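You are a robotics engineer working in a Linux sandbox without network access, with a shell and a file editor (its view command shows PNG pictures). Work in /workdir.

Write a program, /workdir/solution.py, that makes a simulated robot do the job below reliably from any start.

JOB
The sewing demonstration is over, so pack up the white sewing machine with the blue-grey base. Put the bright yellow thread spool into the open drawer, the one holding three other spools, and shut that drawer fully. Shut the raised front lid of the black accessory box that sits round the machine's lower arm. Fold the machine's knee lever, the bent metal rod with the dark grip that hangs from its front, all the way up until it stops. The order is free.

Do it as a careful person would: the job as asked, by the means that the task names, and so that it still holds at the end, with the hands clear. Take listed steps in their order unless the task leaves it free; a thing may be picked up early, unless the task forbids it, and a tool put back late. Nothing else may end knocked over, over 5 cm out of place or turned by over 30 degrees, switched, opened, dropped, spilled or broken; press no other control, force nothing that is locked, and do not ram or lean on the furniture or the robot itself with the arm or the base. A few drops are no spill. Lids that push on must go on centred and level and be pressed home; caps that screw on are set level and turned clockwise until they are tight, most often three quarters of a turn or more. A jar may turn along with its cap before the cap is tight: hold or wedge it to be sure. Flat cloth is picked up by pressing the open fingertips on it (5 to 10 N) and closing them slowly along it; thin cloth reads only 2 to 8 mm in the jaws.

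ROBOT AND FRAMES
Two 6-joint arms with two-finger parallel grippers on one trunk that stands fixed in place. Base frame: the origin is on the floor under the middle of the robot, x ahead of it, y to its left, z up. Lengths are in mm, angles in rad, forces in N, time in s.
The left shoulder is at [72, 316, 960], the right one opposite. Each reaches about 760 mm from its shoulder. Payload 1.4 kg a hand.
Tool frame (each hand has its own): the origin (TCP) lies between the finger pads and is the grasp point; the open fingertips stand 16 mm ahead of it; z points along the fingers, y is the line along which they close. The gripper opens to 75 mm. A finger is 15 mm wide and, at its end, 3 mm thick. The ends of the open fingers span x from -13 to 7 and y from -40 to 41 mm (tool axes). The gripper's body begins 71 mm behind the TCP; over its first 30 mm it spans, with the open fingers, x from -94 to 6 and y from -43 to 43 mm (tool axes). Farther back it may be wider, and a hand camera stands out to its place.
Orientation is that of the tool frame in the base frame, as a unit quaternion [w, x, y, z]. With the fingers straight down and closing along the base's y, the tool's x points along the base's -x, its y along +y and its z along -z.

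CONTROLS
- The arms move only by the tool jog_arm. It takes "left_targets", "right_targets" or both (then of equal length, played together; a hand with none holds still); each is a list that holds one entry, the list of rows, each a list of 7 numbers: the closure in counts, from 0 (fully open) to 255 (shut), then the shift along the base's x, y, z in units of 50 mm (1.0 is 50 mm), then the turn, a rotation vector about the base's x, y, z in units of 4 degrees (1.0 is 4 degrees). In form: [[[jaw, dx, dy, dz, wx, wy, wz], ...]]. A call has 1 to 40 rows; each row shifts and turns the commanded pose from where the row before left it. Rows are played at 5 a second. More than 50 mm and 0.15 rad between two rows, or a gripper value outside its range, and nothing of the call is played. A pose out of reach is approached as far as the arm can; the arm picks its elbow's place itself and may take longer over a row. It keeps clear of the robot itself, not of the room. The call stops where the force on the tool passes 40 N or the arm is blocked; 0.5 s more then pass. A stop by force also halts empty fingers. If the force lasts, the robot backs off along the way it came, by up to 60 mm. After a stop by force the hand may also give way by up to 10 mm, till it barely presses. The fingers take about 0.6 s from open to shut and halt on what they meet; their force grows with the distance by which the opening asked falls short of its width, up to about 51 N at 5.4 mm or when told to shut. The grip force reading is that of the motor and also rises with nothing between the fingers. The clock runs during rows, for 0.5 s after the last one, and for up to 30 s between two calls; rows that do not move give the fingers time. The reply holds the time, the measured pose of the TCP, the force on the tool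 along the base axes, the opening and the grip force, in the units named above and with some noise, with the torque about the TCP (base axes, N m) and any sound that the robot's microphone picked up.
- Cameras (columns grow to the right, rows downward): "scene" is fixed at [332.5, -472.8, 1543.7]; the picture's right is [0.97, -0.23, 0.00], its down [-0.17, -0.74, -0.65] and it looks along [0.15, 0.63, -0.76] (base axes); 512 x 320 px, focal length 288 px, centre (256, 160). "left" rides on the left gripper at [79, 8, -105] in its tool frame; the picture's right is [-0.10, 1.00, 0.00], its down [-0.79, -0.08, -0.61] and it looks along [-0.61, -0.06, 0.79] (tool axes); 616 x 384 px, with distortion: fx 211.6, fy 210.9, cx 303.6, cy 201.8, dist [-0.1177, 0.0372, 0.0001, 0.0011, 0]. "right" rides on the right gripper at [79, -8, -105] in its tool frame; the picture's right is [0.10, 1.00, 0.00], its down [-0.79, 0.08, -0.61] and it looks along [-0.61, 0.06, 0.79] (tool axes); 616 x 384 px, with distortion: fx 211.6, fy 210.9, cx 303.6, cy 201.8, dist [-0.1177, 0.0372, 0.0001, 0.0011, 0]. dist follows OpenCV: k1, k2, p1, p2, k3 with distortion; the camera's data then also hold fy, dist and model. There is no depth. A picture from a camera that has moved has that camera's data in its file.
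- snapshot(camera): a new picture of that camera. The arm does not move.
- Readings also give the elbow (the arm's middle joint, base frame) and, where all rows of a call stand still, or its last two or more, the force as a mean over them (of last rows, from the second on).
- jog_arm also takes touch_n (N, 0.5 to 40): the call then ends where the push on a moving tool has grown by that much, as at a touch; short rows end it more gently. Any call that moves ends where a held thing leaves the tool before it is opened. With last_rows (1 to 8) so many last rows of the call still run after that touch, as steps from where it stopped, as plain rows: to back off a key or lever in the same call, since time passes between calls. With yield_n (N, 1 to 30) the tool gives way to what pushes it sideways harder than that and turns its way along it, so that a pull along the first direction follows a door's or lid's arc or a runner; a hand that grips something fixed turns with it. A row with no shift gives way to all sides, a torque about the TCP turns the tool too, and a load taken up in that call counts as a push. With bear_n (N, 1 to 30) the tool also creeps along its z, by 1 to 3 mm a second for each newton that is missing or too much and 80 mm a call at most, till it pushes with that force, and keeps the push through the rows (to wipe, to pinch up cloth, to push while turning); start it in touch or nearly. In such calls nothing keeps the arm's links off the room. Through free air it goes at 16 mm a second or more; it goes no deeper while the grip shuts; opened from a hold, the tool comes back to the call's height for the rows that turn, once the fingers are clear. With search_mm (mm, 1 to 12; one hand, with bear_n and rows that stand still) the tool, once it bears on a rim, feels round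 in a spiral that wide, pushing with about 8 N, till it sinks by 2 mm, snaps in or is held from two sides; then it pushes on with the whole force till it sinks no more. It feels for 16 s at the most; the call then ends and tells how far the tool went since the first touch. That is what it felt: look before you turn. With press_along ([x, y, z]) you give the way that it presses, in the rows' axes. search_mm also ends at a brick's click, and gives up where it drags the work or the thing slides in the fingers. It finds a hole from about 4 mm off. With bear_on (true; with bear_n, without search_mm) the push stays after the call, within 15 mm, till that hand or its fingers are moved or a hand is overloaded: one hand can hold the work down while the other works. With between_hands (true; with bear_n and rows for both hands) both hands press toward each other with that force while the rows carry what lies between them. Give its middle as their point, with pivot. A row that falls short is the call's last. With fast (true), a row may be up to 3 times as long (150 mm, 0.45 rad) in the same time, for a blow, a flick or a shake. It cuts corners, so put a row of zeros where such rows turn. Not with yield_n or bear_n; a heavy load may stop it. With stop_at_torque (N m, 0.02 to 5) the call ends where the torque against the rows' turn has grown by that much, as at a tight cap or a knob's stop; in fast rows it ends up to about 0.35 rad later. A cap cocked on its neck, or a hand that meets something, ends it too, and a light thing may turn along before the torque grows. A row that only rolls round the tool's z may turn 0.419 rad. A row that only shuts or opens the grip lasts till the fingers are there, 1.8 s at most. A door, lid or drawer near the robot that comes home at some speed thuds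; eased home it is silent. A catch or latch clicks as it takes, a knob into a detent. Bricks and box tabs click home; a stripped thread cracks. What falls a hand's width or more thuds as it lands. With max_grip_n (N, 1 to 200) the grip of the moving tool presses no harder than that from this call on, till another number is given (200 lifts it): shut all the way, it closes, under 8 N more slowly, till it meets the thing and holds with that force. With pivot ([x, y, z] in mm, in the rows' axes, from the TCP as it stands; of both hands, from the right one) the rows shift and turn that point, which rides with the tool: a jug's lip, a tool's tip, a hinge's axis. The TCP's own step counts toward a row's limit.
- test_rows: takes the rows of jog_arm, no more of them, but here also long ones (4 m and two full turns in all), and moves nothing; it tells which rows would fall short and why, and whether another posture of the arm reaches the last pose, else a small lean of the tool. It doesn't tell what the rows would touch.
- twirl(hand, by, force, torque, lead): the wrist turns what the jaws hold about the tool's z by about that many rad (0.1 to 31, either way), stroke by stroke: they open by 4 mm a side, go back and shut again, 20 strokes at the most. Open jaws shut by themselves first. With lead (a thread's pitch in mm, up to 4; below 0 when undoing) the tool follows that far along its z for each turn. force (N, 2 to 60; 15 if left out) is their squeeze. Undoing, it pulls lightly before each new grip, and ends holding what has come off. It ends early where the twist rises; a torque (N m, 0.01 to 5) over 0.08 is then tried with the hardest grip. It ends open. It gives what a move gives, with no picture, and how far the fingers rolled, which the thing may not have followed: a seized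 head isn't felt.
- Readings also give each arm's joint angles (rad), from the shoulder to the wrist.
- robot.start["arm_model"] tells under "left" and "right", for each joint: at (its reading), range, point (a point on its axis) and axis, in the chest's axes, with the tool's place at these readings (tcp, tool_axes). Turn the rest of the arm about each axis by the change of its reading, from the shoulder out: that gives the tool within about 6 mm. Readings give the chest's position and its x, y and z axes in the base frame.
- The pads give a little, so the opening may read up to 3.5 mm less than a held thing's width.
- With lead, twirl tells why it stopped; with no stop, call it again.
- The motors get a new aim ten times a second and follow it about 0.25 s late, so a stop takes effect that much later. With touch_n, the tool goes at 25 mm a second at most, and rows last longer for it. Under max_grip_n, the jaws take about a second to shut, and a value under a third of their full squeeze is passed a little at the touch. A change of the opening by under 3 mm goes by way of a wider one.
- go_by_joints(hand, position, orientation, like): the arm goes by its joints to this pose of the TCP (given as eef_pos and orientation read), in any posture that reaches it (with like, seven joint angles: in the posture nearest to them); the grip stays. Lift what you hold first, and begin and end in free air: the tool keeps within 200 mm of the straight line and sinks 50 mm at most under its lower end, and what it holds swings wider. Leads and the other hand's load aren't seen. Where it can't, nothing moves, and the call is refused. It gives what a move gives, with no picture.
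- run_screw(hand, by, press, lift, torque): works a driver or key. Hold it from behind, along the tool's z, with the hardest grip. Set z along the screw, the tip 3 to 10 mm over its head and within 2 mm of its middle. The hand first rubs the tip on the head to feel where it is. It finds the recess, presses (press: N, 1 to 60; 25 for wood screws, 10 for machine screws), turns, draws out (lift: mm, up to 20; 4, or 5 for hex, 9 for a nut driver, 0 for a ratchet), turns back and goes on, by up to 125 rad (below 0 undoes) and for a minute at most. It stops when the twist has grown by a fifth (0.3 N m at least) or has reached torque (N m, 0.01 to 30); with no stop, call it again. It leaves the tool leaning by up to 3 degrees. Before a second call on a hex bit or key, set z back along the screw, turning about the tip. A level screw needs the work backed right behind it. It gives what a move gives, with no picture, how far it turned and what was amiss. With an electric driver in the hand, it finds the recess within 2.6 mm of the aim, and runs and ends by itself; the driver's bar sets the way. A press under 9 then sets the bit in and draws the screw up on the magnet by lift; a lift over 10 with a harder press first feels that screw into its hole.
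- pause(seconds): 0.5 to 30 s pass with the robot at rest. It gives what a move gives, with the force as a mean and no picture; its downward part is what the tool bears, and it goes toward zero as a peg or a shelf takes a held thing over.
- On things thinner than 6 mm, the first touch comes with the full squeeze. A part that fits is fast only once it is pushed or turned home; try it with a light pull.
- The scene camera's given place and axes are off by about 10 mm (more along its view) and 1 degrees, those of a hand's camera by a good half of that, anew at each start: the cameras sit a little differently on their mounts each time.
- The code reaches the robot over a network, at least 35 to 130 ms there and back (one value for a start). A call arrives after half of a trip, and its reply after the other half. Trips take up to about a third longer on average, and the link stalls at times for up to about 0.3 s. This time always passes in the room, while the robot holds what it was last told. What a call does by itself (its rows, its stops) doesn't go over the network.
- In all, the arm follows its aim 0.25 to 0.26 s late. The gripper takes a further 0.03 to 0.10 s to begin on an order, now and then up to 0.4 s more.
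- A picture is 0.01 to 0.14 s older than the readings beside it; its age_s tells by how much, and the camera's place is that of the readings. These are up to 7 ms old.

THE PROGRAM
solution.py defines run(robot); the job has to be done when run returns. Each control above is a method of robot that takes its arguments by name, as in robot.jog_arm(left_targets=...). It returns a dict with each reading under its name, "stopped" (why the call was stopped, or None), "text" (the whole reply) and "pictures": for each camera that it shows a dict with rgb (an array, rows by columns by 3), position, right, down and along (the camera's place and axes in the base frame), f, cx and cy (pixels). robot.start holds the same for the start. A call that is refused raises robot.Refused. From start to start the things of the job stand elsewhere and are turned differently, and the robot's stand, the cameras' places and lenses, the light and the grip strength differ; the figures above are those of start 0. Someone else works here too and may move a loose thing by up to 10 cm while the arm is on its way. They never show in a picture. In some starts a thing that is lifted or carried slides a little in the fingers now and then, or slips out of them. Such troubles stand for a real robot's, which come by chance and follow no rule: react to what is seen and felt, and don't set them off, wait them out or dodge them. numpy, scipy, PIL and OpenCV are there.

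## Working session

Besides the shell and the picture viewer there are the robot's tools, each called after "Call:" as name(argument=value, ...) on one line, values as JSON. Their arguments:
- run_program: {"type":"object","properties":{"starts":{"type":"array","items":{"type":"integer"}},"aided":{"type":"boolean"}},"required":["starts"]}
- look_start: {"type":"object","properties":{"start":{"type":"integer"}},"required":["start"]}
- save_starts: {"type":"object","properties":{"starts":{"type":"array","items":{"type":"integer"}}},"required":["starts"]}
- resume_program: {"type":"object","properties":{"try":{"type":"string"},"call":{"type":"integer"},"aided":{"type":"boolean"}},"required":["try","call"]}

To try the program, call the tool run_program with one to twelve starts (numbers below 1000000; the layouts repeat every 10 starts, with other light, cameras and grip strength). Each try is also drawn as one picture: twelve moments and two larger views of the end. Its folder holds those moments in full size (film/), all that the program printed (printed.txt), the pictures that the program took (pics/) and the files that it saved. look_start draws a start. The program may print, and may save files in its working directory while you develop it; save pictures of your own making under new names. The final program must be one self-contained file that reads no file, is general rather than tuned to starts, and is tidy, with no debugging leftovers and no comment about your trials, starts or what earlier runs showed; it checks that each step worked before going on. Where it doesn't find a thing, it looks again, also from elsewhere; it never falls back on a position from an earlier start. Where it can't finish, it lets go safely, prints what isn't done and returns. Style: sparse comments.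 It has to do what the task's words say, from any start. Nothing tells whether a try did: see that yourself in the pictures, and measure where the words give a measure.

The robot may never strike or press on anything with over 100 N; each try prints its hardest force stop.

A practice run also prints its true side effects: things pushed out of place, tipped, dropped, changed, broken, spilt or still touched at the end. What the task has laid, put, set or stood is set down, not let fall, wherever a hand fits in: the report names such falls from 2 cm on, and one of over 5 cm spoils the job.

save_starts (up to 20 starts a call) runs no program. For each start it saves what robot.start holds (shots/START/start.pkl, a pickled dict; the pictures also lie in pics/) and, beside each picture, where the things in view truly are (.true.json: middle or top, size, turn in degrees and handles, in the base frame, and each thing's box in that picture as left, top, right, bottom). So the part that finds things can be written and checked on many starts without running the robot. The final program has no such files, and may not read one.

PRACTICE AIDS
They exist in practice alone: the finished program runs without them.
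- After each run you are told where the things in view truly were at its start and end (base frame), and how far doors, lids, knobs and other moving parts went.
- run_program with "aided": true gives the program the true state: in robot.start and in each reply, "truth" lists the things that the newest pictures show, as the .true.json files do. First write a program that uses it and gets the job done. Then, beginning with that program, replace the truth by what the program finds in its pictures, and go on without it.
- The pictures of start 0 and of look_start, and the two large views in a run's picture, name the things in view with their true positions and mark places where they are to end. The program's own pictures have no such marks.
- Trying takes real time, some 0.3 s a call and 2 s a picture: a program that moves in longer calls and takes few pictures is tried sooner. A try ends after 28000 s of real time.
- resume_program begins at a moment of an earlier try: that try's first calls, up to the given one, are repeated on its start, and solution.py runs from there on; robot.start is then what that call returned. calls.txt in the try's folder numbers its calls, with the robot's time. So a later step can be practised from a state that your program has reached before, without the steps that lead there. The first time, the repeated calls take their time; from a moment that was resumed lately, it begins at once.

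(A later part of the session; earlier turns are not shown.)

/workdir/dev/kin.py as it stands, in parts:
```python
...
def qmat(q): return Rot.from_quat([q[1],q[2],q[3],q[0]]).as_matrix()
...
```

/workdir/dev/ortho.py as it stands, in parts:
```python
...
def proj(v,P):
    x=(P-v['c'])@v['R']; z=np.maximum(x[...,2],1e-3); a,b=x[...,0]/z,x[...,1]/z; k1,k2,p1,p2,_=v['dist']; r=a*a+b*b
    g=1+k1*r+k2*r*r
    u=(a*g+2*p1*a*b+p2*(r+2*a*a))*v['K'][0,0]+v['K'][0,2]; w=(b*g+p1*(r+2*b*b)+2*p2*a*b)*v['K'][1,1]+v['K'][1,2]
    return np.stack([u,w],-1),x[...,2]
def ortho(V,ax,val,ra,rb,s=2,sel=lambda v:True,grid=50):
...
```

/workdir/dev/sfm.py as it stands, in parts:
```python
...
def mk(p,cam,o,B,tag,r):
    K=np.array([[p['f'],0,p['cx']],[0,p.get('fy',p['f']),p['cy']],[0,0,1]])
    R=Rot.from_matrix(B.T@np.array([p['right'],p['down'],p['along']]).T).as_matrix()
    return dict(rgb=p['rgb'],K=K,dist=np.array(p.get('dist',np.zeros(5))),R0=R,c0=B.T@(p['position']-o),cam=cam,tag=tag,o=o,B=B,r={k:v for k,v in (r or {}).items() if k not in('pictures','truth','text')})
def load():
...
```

Call:
run_program(starts=[1], aided=true)

```text
start 1: the program ran to its end; ended at 35 s after 31 calls; force stops 0; side effects: none; picture: runs/004_start1/film.png
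truly, at the start (base frame, mm): thread spool middle [743.0, 10.0, 833.0], turned 0.0 degrees; notions drawer top [720.0, -219.0, 634.0], turned -90.0 degrees; notions drawer middle [716.0, -219.0, 665.0], slid to 150.0 (shut 0.0, open 270.0); accessory box front lid middle [777.0, -199.0, 875.0], turned to 100.0 degrees (shut 0.0, open 100.0); folding knee lever arm middle [751.0, -422.0, 851.0], turned to -0.0 degrees (shut 0.0, open 80.0); knee lever middle [606.0, -422.0, 657.0], turned to -0.0 degrees (shut 0.0, open 12.0); tape measure middle [670.0, -130.0, 667.0], turned -80.0 degrees; blind stitch box middle [784.0, 355.0, 912.0], turned -90.0 degrees; button thread spool middle [710.0, -262.0, 656.0], turned -90.0 degrees; button thread spool middle [700.0, -210.0, 656.0], turned -90.0 degrees; blind stitch box lid middle [784.0, 355.0, 917.0], turned -90.0 degrees; buttonhole kit box lid middle [782.0, 387.0, 864.0], turned -90.0 degrees; buttonhole kit box middle [782.0, 387.0, 859.0], turned -90.0 degrees; button thread spool middle [720.0, -314.0, 656.0], turned -90.0 degrees
truly, at the end (base frame, mm): thread spool middle [743.0, 10.0, 833.0], turned 0.0 degrees; notions drawer middle [716.0, -219.0, 665.0], slid to 150.0 (shut 0.0, open 270.0); accessory box front lid middle [777.0, -199.0, 875.0], turned to 100.0 degrees (shut 0.0, open 100.0); folding knee lever arm middle [751.0, -422.0, 851.0], turned to -0.0 degrees (shut 0.0, open 80.0); tape measure middle [670.0, -130.0, 667.0], turned -80.0 degrees; button thread spool middle [700.0, -210.0, 656.0], turned -90.0 degrees; button thread spool middle [710.0, -262.0, 656.0], turned -90.0 degrees; leather offcut middle [845.0, -35.0, 812.0], turned -90.0 degrees; blind stitch box lid middle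 [784.0, 355.0, 917.0], turned -90.0 degrees; button thread spool middle [720.0, -314.0, 656.0], turned -90.0 degrees
truly, parts that move: notions drawer slides from 0 (shut) to 270 (open) mm: 150 at the start, 150 to 150 on the way, 150 at the end; accessory box front lid turns from 0 (shut) to 100 (open) degrees: 100 at the start, 100 to 100 on the way, 100 at the end; folding knee lever arm turns from 0 (shut) to 80 (open) degrees: -0 at the start, -0 to -0 on the way, -0 at the end; knee lever turns from 0 (shut) to 12 (open) degrees: -0 at the start, -0 to -0 on the way, -0 at the end
```

```bash
cd /workdir; python3 -c "
import pickle,cv2,numpy as np,glob
st,o,yaw,log=pickle.load(open(sorted(glob.glob('runs/*_start1/log.pkl'))[-1],'rb'))
ims=[]
for i in (0,1,2,6,8,10,12,14,18):
    h,r,s=log[i]; print(r['right_gripper_width'],end=' ')
    im=s['pictures'][h]['rgb'][::-1,::-1,::-1].copy()
    im=im[:260,150:490] if i<3 else im[110:370,200:540]
    im=cv2.resize((255*(im/255.)**0.6).astype(np.uint8),None,fx=1.8,fy=1.8,interpolation=cv2.INTER_CUBIC)
    cv2.putText(im,str(i),(5,20),0,0.7,(0,255,255),2); ims.append(im)
cv2.imwrite('v/a.png',np.vstack([np.hstack(ims[i*3:i*3+3]) for i in range(3)]))
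"
```

```text
75.0 36.9 0.1 74.7 34.2 74.8 33.6 0.0 34.3 
```

View /workdir/v/a.png

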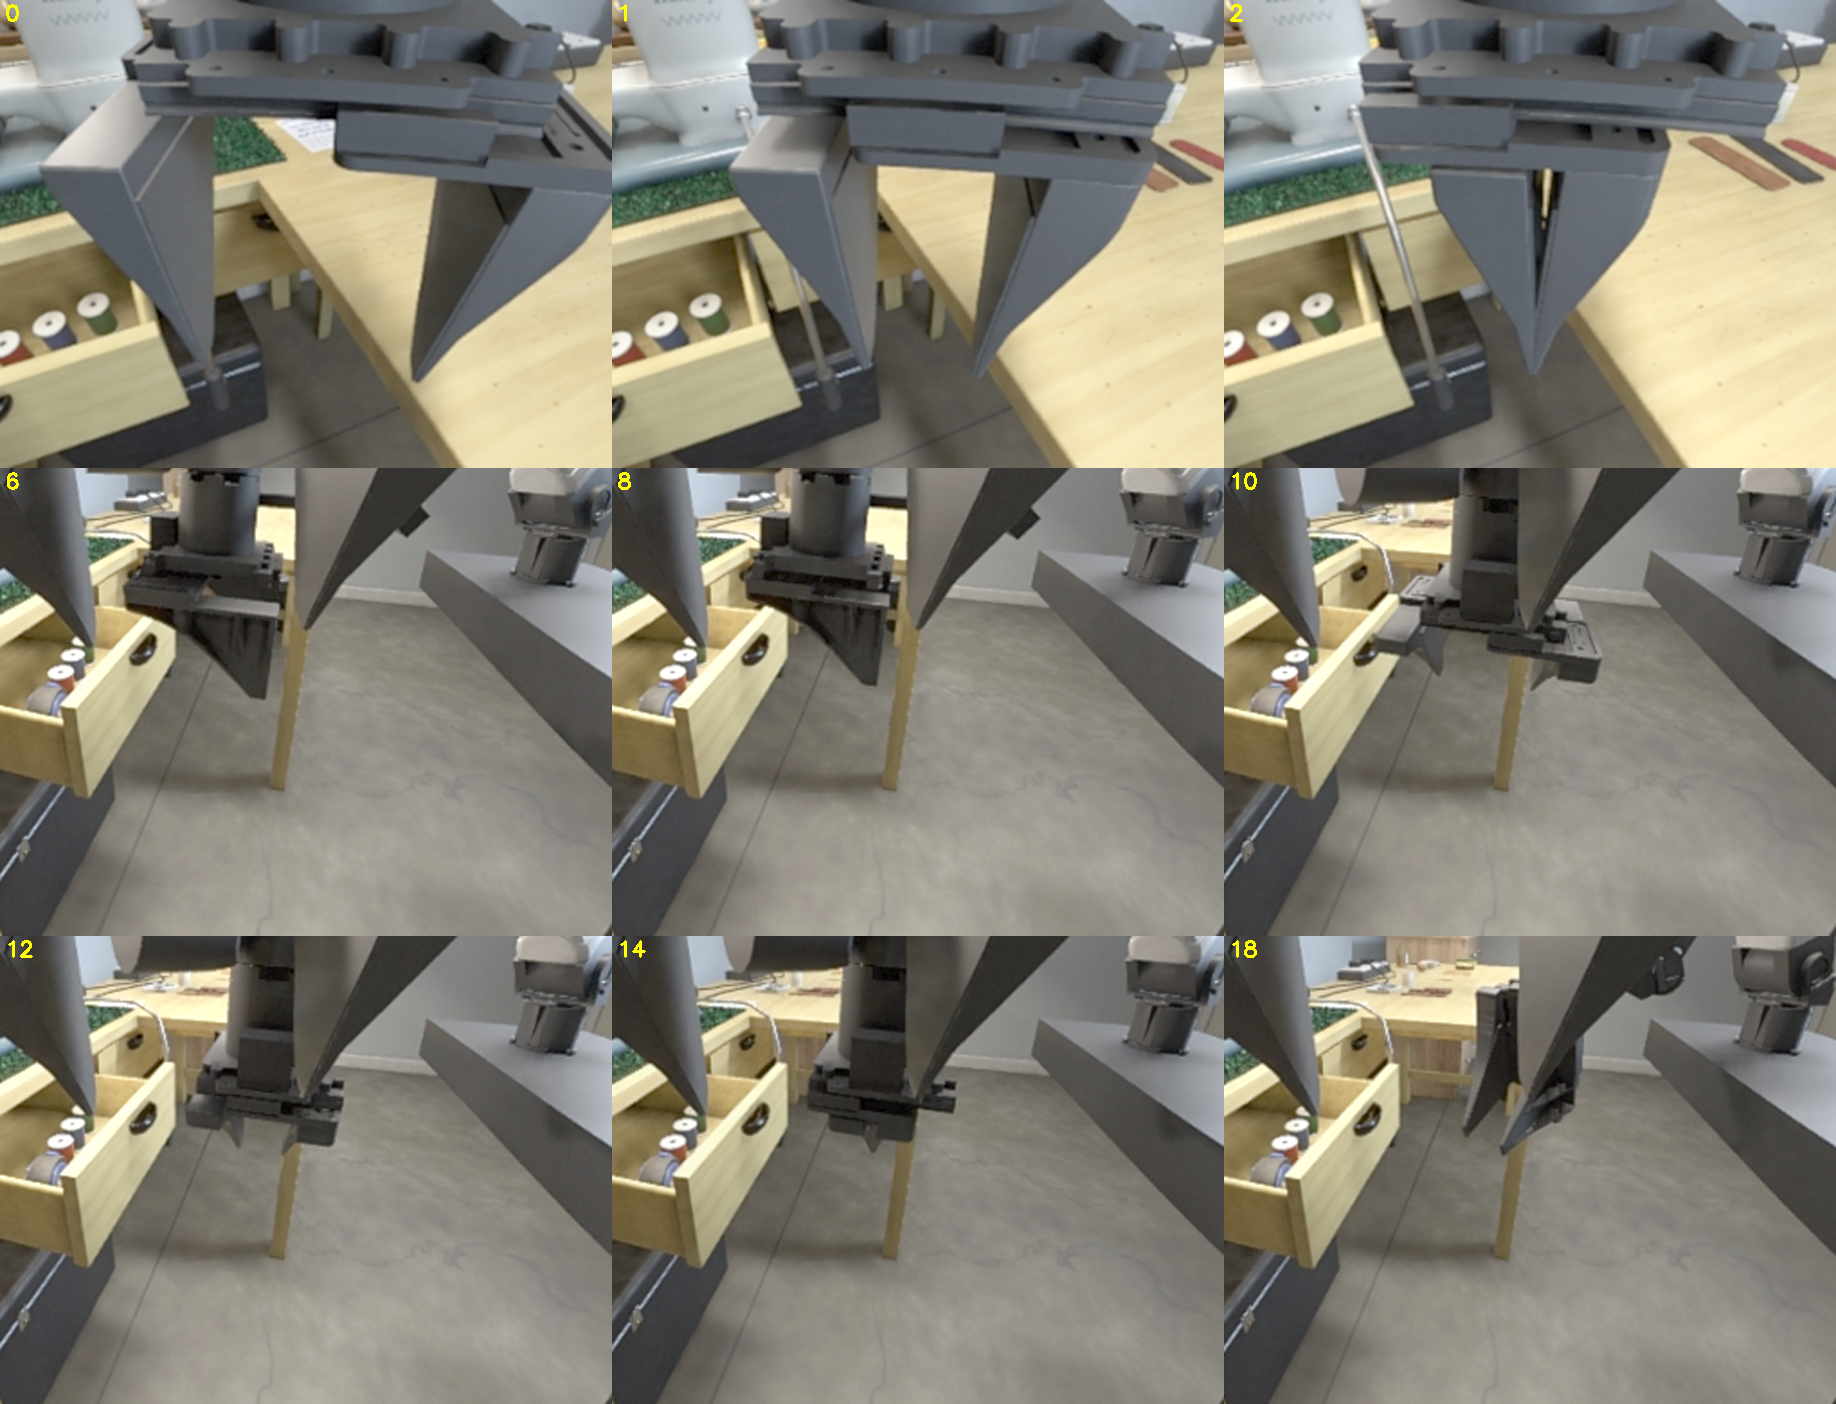

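```bash
cd /workdir/dev; cat > o2.py <<'E'
from ortho import *
V,X,_,_=pickle.load(open('map.pkl','rb'))
a=ortho(V,1,-203,(0,-170,260),(2,1150,560),1.5,lambda v:v['tag'] in[(2,18),(2,22),(2,23),(2,26),(4,22),(4,23),(4,18),(12,-1),(17,-1),(2,20)] and v['c'][1]>0)
b=ortho(V,0,92,(1,200,-330),(2,1150,560),1.5,lambda v:v['tag'] in[(2,3),(2,7),(2,4),(2,17),(2,21),(4,3),(4,7),(2,6),(2,20)])
c=ortho(V,2,640,(1,170,-170),(0,60,-150),2,lambda v:v['cam']=='scene' and v['c'][0]>-300)
d=ortho(V,2,830,(1,1000,240),(0,320,-100),1,lambda v:v['cam']=='scene')
im=np.vstack([np.hstack([a,b]),np.hstack([c,d])])
cv2.imwrite('../v/a.png',(255*(im/255.)**0.7).astype(np.uint8))
E
python3 o2.py
```

```text
7
9
5
19
```

View /workdir/v/a.png

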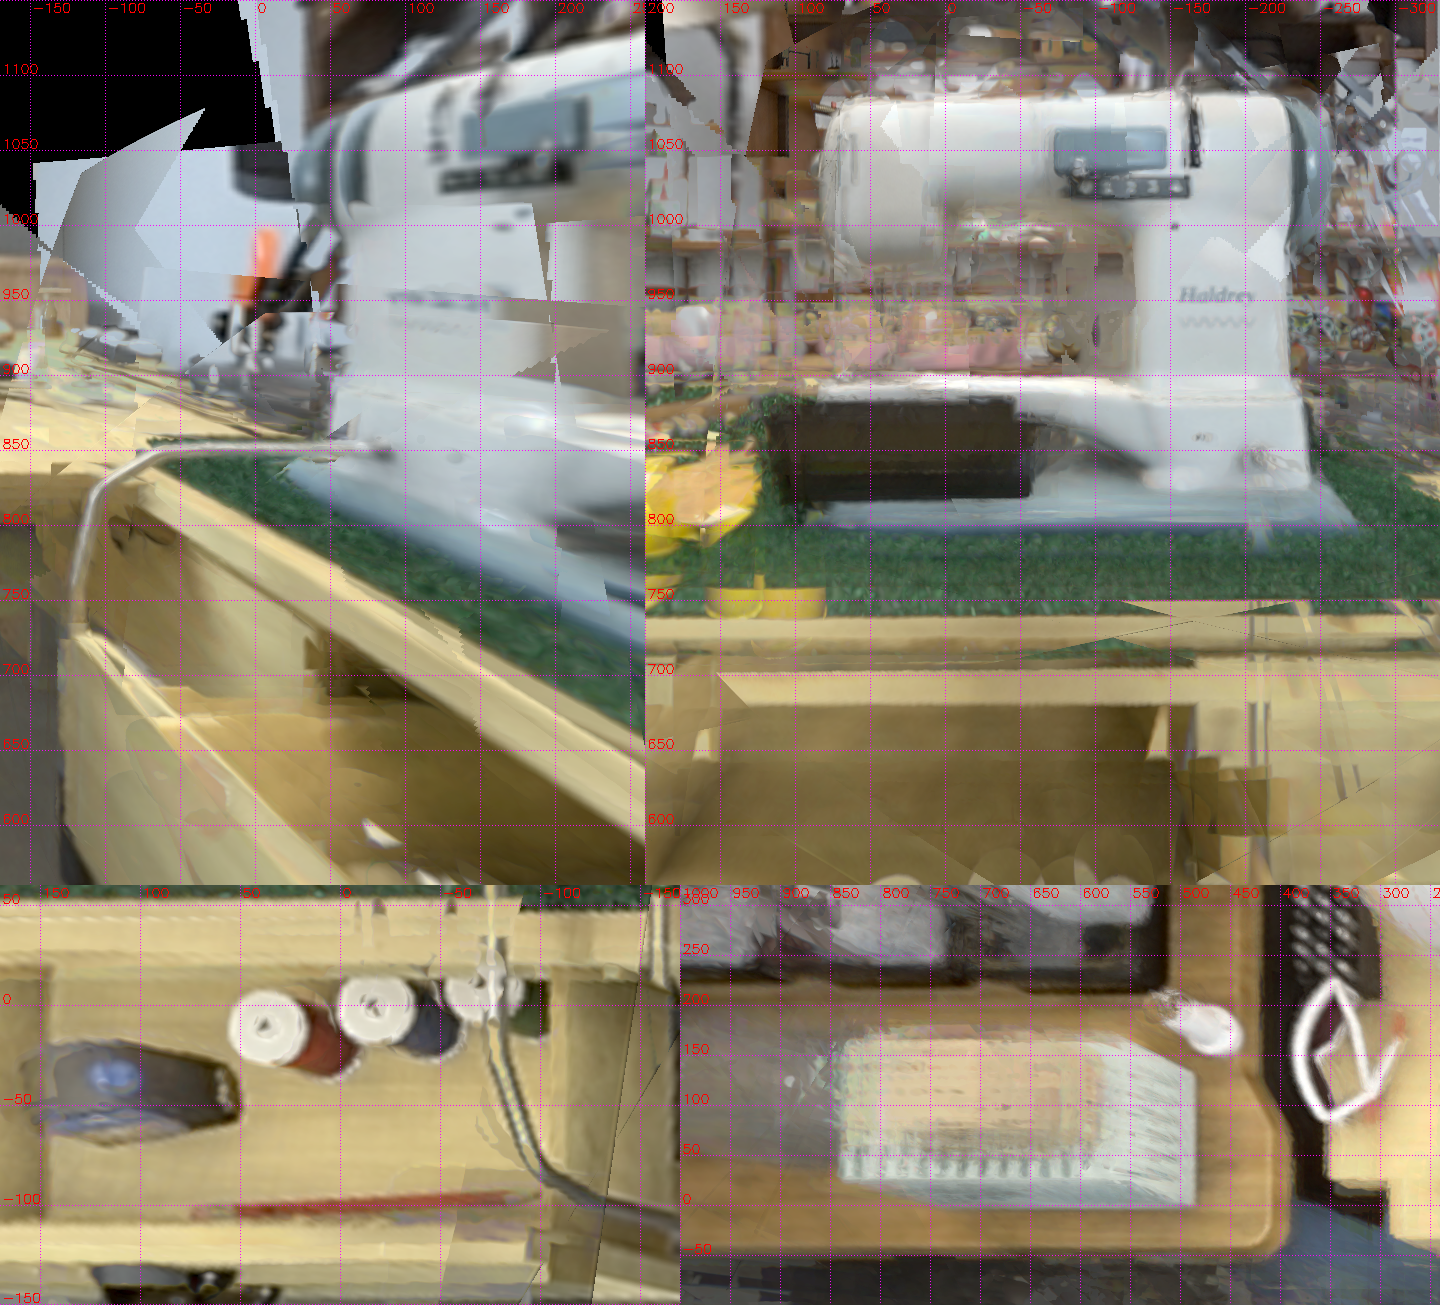

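Call:
save_starts(starts=[20,21,22,23,24,25,26,27,28,29,30,31,32,33,34,35,36,37,38,39])

```text
shots/20: start.pkl, pics/000_scene.true.json, pics/000_right.true.json, pics/000_left.true.json
shots/21: start.pkl, pics/000_scene.true.json, pics/000_right.true.json, pics/000_left.true.json
shots/22: start.pkl, pics/000_scene.true.json, pics/000_right.true.json, pics/000_left.true.json
shots/23: start.pkl, pics/000_scene.true.json, pics/000_right.true.json, pics/000_left.true.json
shots/24: start.pkl, pics/000_scene.true.json, pics/000_right.true.json, pics/000_left.true.json
shots/25: start.pkl, pics/000_scene.true.json, pics/000_right.true.json, pics/000_left.true.json
shots/26: start.pkl, pics/000_scene.true.json, pics/000_right.true.json, pics/000_left.true.json
shots/27: start.pkl, pics/000_scene.true.json, pics/000_right.true.json, pics/000_left.true.json
shots/28: start.pkl, pics/000_scene.true.json, pics/000_right.true.json, pics/000_left.true.json
shots/29: start.pkl, pics/000_scene.true.json, pics/000_right.true.json, pics/000_left.true.json
shots/30: start.pkl, pics/000_scene.true.json, pics/000_right.true.json, pics/000_left.true.json
shots/31: start.pkl, pics/000_scene.true.json, pics/000_right.true.json, pics/000_left.true.json
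shots/32: start.pkl, pics/000_scene.true.json, pics/000_right.true.json, pics/000_left.true.json
shots/33: start.pkl, pics/000_scene.true.json, pics/000_right.true.json, pics/000_left.true.json
shots/34: start.pkl, pics/000_scene.true.json, pics/000_right.true.json, pics/000_left.true.json
shots/35: start.pkl, pics/000_scene.true.json, pics/000_right.true.json, pics/000_left.true.json
shots/36: start.pkl, pics/000_scene.true.json, pics/000_right.true.json, pics/000_left.true.json
shots/37: start.pkl, pics/000_scene.true.json, pics/000_right.true.json, pics/000_left.true.json
shots/38: start.pkl, pics/000_scene.true.json, pics/000_right.true.json, pics/000_left.true.json
shots/39: start.pkl, pics/000_scene.true.json, pics/000_right.true.json, pics/000_left.true.json
```

```bash
cd /workdir/dev; cat > fing.py <<'E'
from ortho import *
from scipy.optimize import least_squares
np.set_printoptions(precision=1,suppress=True,linewidth=170)
M=[]
for i in range(40):
    s=pickle.load(open(f'../shots/{i}/start.pkl','rb'))
    M.append(np.concatenate([np.r_[qmat(s[h+'_orientation']).T@(s['pictures'][h]['position']-s[h+'_eef_pos']),100*qmat(s[h+'_orientation']).T@s['pictures'][h]['along'],s['pictures'][h]['f']] for h in('left','right')]))
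print(np.min(M,0),np.max(M,0),sep='\n')
st,o,yaw,log=pickle.load(open('../runs/004_start1/log.pkl','rb'))
v=mk(st['pictures']['right'],'right',np.array(st['right_eef_pos']),qmat(st['right_orientation']),0,None); v['R']=v['R0'];v['c']=v['c0']
W=[75,36.9,0.1]
for name,sg,pts in[('Aouter',1,[(42,168),(121,170),(208,171)]),('Ainner',1,[(123,170),(211,170),(303,172)]),('Atip',1,[(202,366),(256,370),(309,374)]),('Btip',-1,[(416,383),(365,378),(312,374)]),('Bkink',-1,[(588,238),(510,226),(427,217)]),('Bcar',-1,[(335,160),(238,160),(143,160)])]:
    uv=np.array([615,383])-((np.array(pts)+.5)/1.8-.5+[150,0])
    r=least_squares(lambda p:(proj(v,p+np.array([[0,sg*w/2,0] for w in W]))[0]-uv).ravel(),[0,0,-30]); print(name,r.x,abs(r.fun).max().round(1))
V,X,_,_=pickle.load(open('map.pkl','rb')); T={v['tag']:v for v in V if v['tag'][1]>=0}
for name,obs in[('lamp left',[(1,822-616,80,3),(0,165,1295-1152,21),(0,915-616,512-384,8)]),('lamp mid',[(0,303,1325-1152,21),(0,333,550-384,7),(0,1548-1232,892-768,19)]),('screwdriver top',[(0,1167-616,175,3),(0,1162-616,562-384,8),(0,483,612-384,7)])]:
    r=least_squares(lambda p:np.concatenate([proj(T[2,k],p)[0]-[615-a,383-b] for _,a,b,k in obs]),[200,0,1100.]); print(name,r.x,abs(r.fun).max().round(1))
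v=T[2,10]
for a,b in[(1634,712),(1632,762)]:
    print(least_squares(lambda p:proj(v,np.array([-114,p[0],p[1]]))[0]-[615-(a-1232),383-(b-384)],[-200,600.]).x)
ims=[]
for h in('left','right'):
    s=pickle.load(open('../runs/003_start2/log.pkl','rb'))[3]
    im=np.mean([x[2]['pictures'][h]['rgb'] for x in s if x[0]==h],0).astype(np.uint8)[150:,120:490,::-1]
    ims.append(cv2.resize((255*(im/255.)**0.6).astype(np.uint8),None,fx=2.5,fy=2.5,interpolation=cv2.INTER_CUBIC))
cv2.imwrite('../v/a.png',np.hstack(ims))
E
python3 fing.py
```

```text
[  75.6    6.7 -104.5  -61.1   -6.3   78.9  211.6   76.2   -8.4 -105.2  -61.1    5.6   78.9  211.6]
[  80.4    8.9 -100.3  -60.5   -5.7   79.4  211.6   79.7   -7.  -101.9  -60.6    6.2   79.3  211.6]
Aouter [ 10.   15.7 -64.2] 0.8
Ainner [ 10.2  -3.7 -64.7] 1.2
Atip [12.3 -7.8  8.5] 0.4
Btip [ 8.7 -8.9 13.9] 0.7
Bkink [  7.3 -31.4 -54. ] 1.9
Bcar [ 11.7  27.6 -68.1] 2.2
lamp left [ 133.8  262.2 1169.8] 5.1
lamp mid [ 280.9  -65.3 1183.6] 0.7
screwdriver top [ 222.4 -415.9  995.1] 1.0
[-204.8  633.5]
[-208.1  552.1]
```

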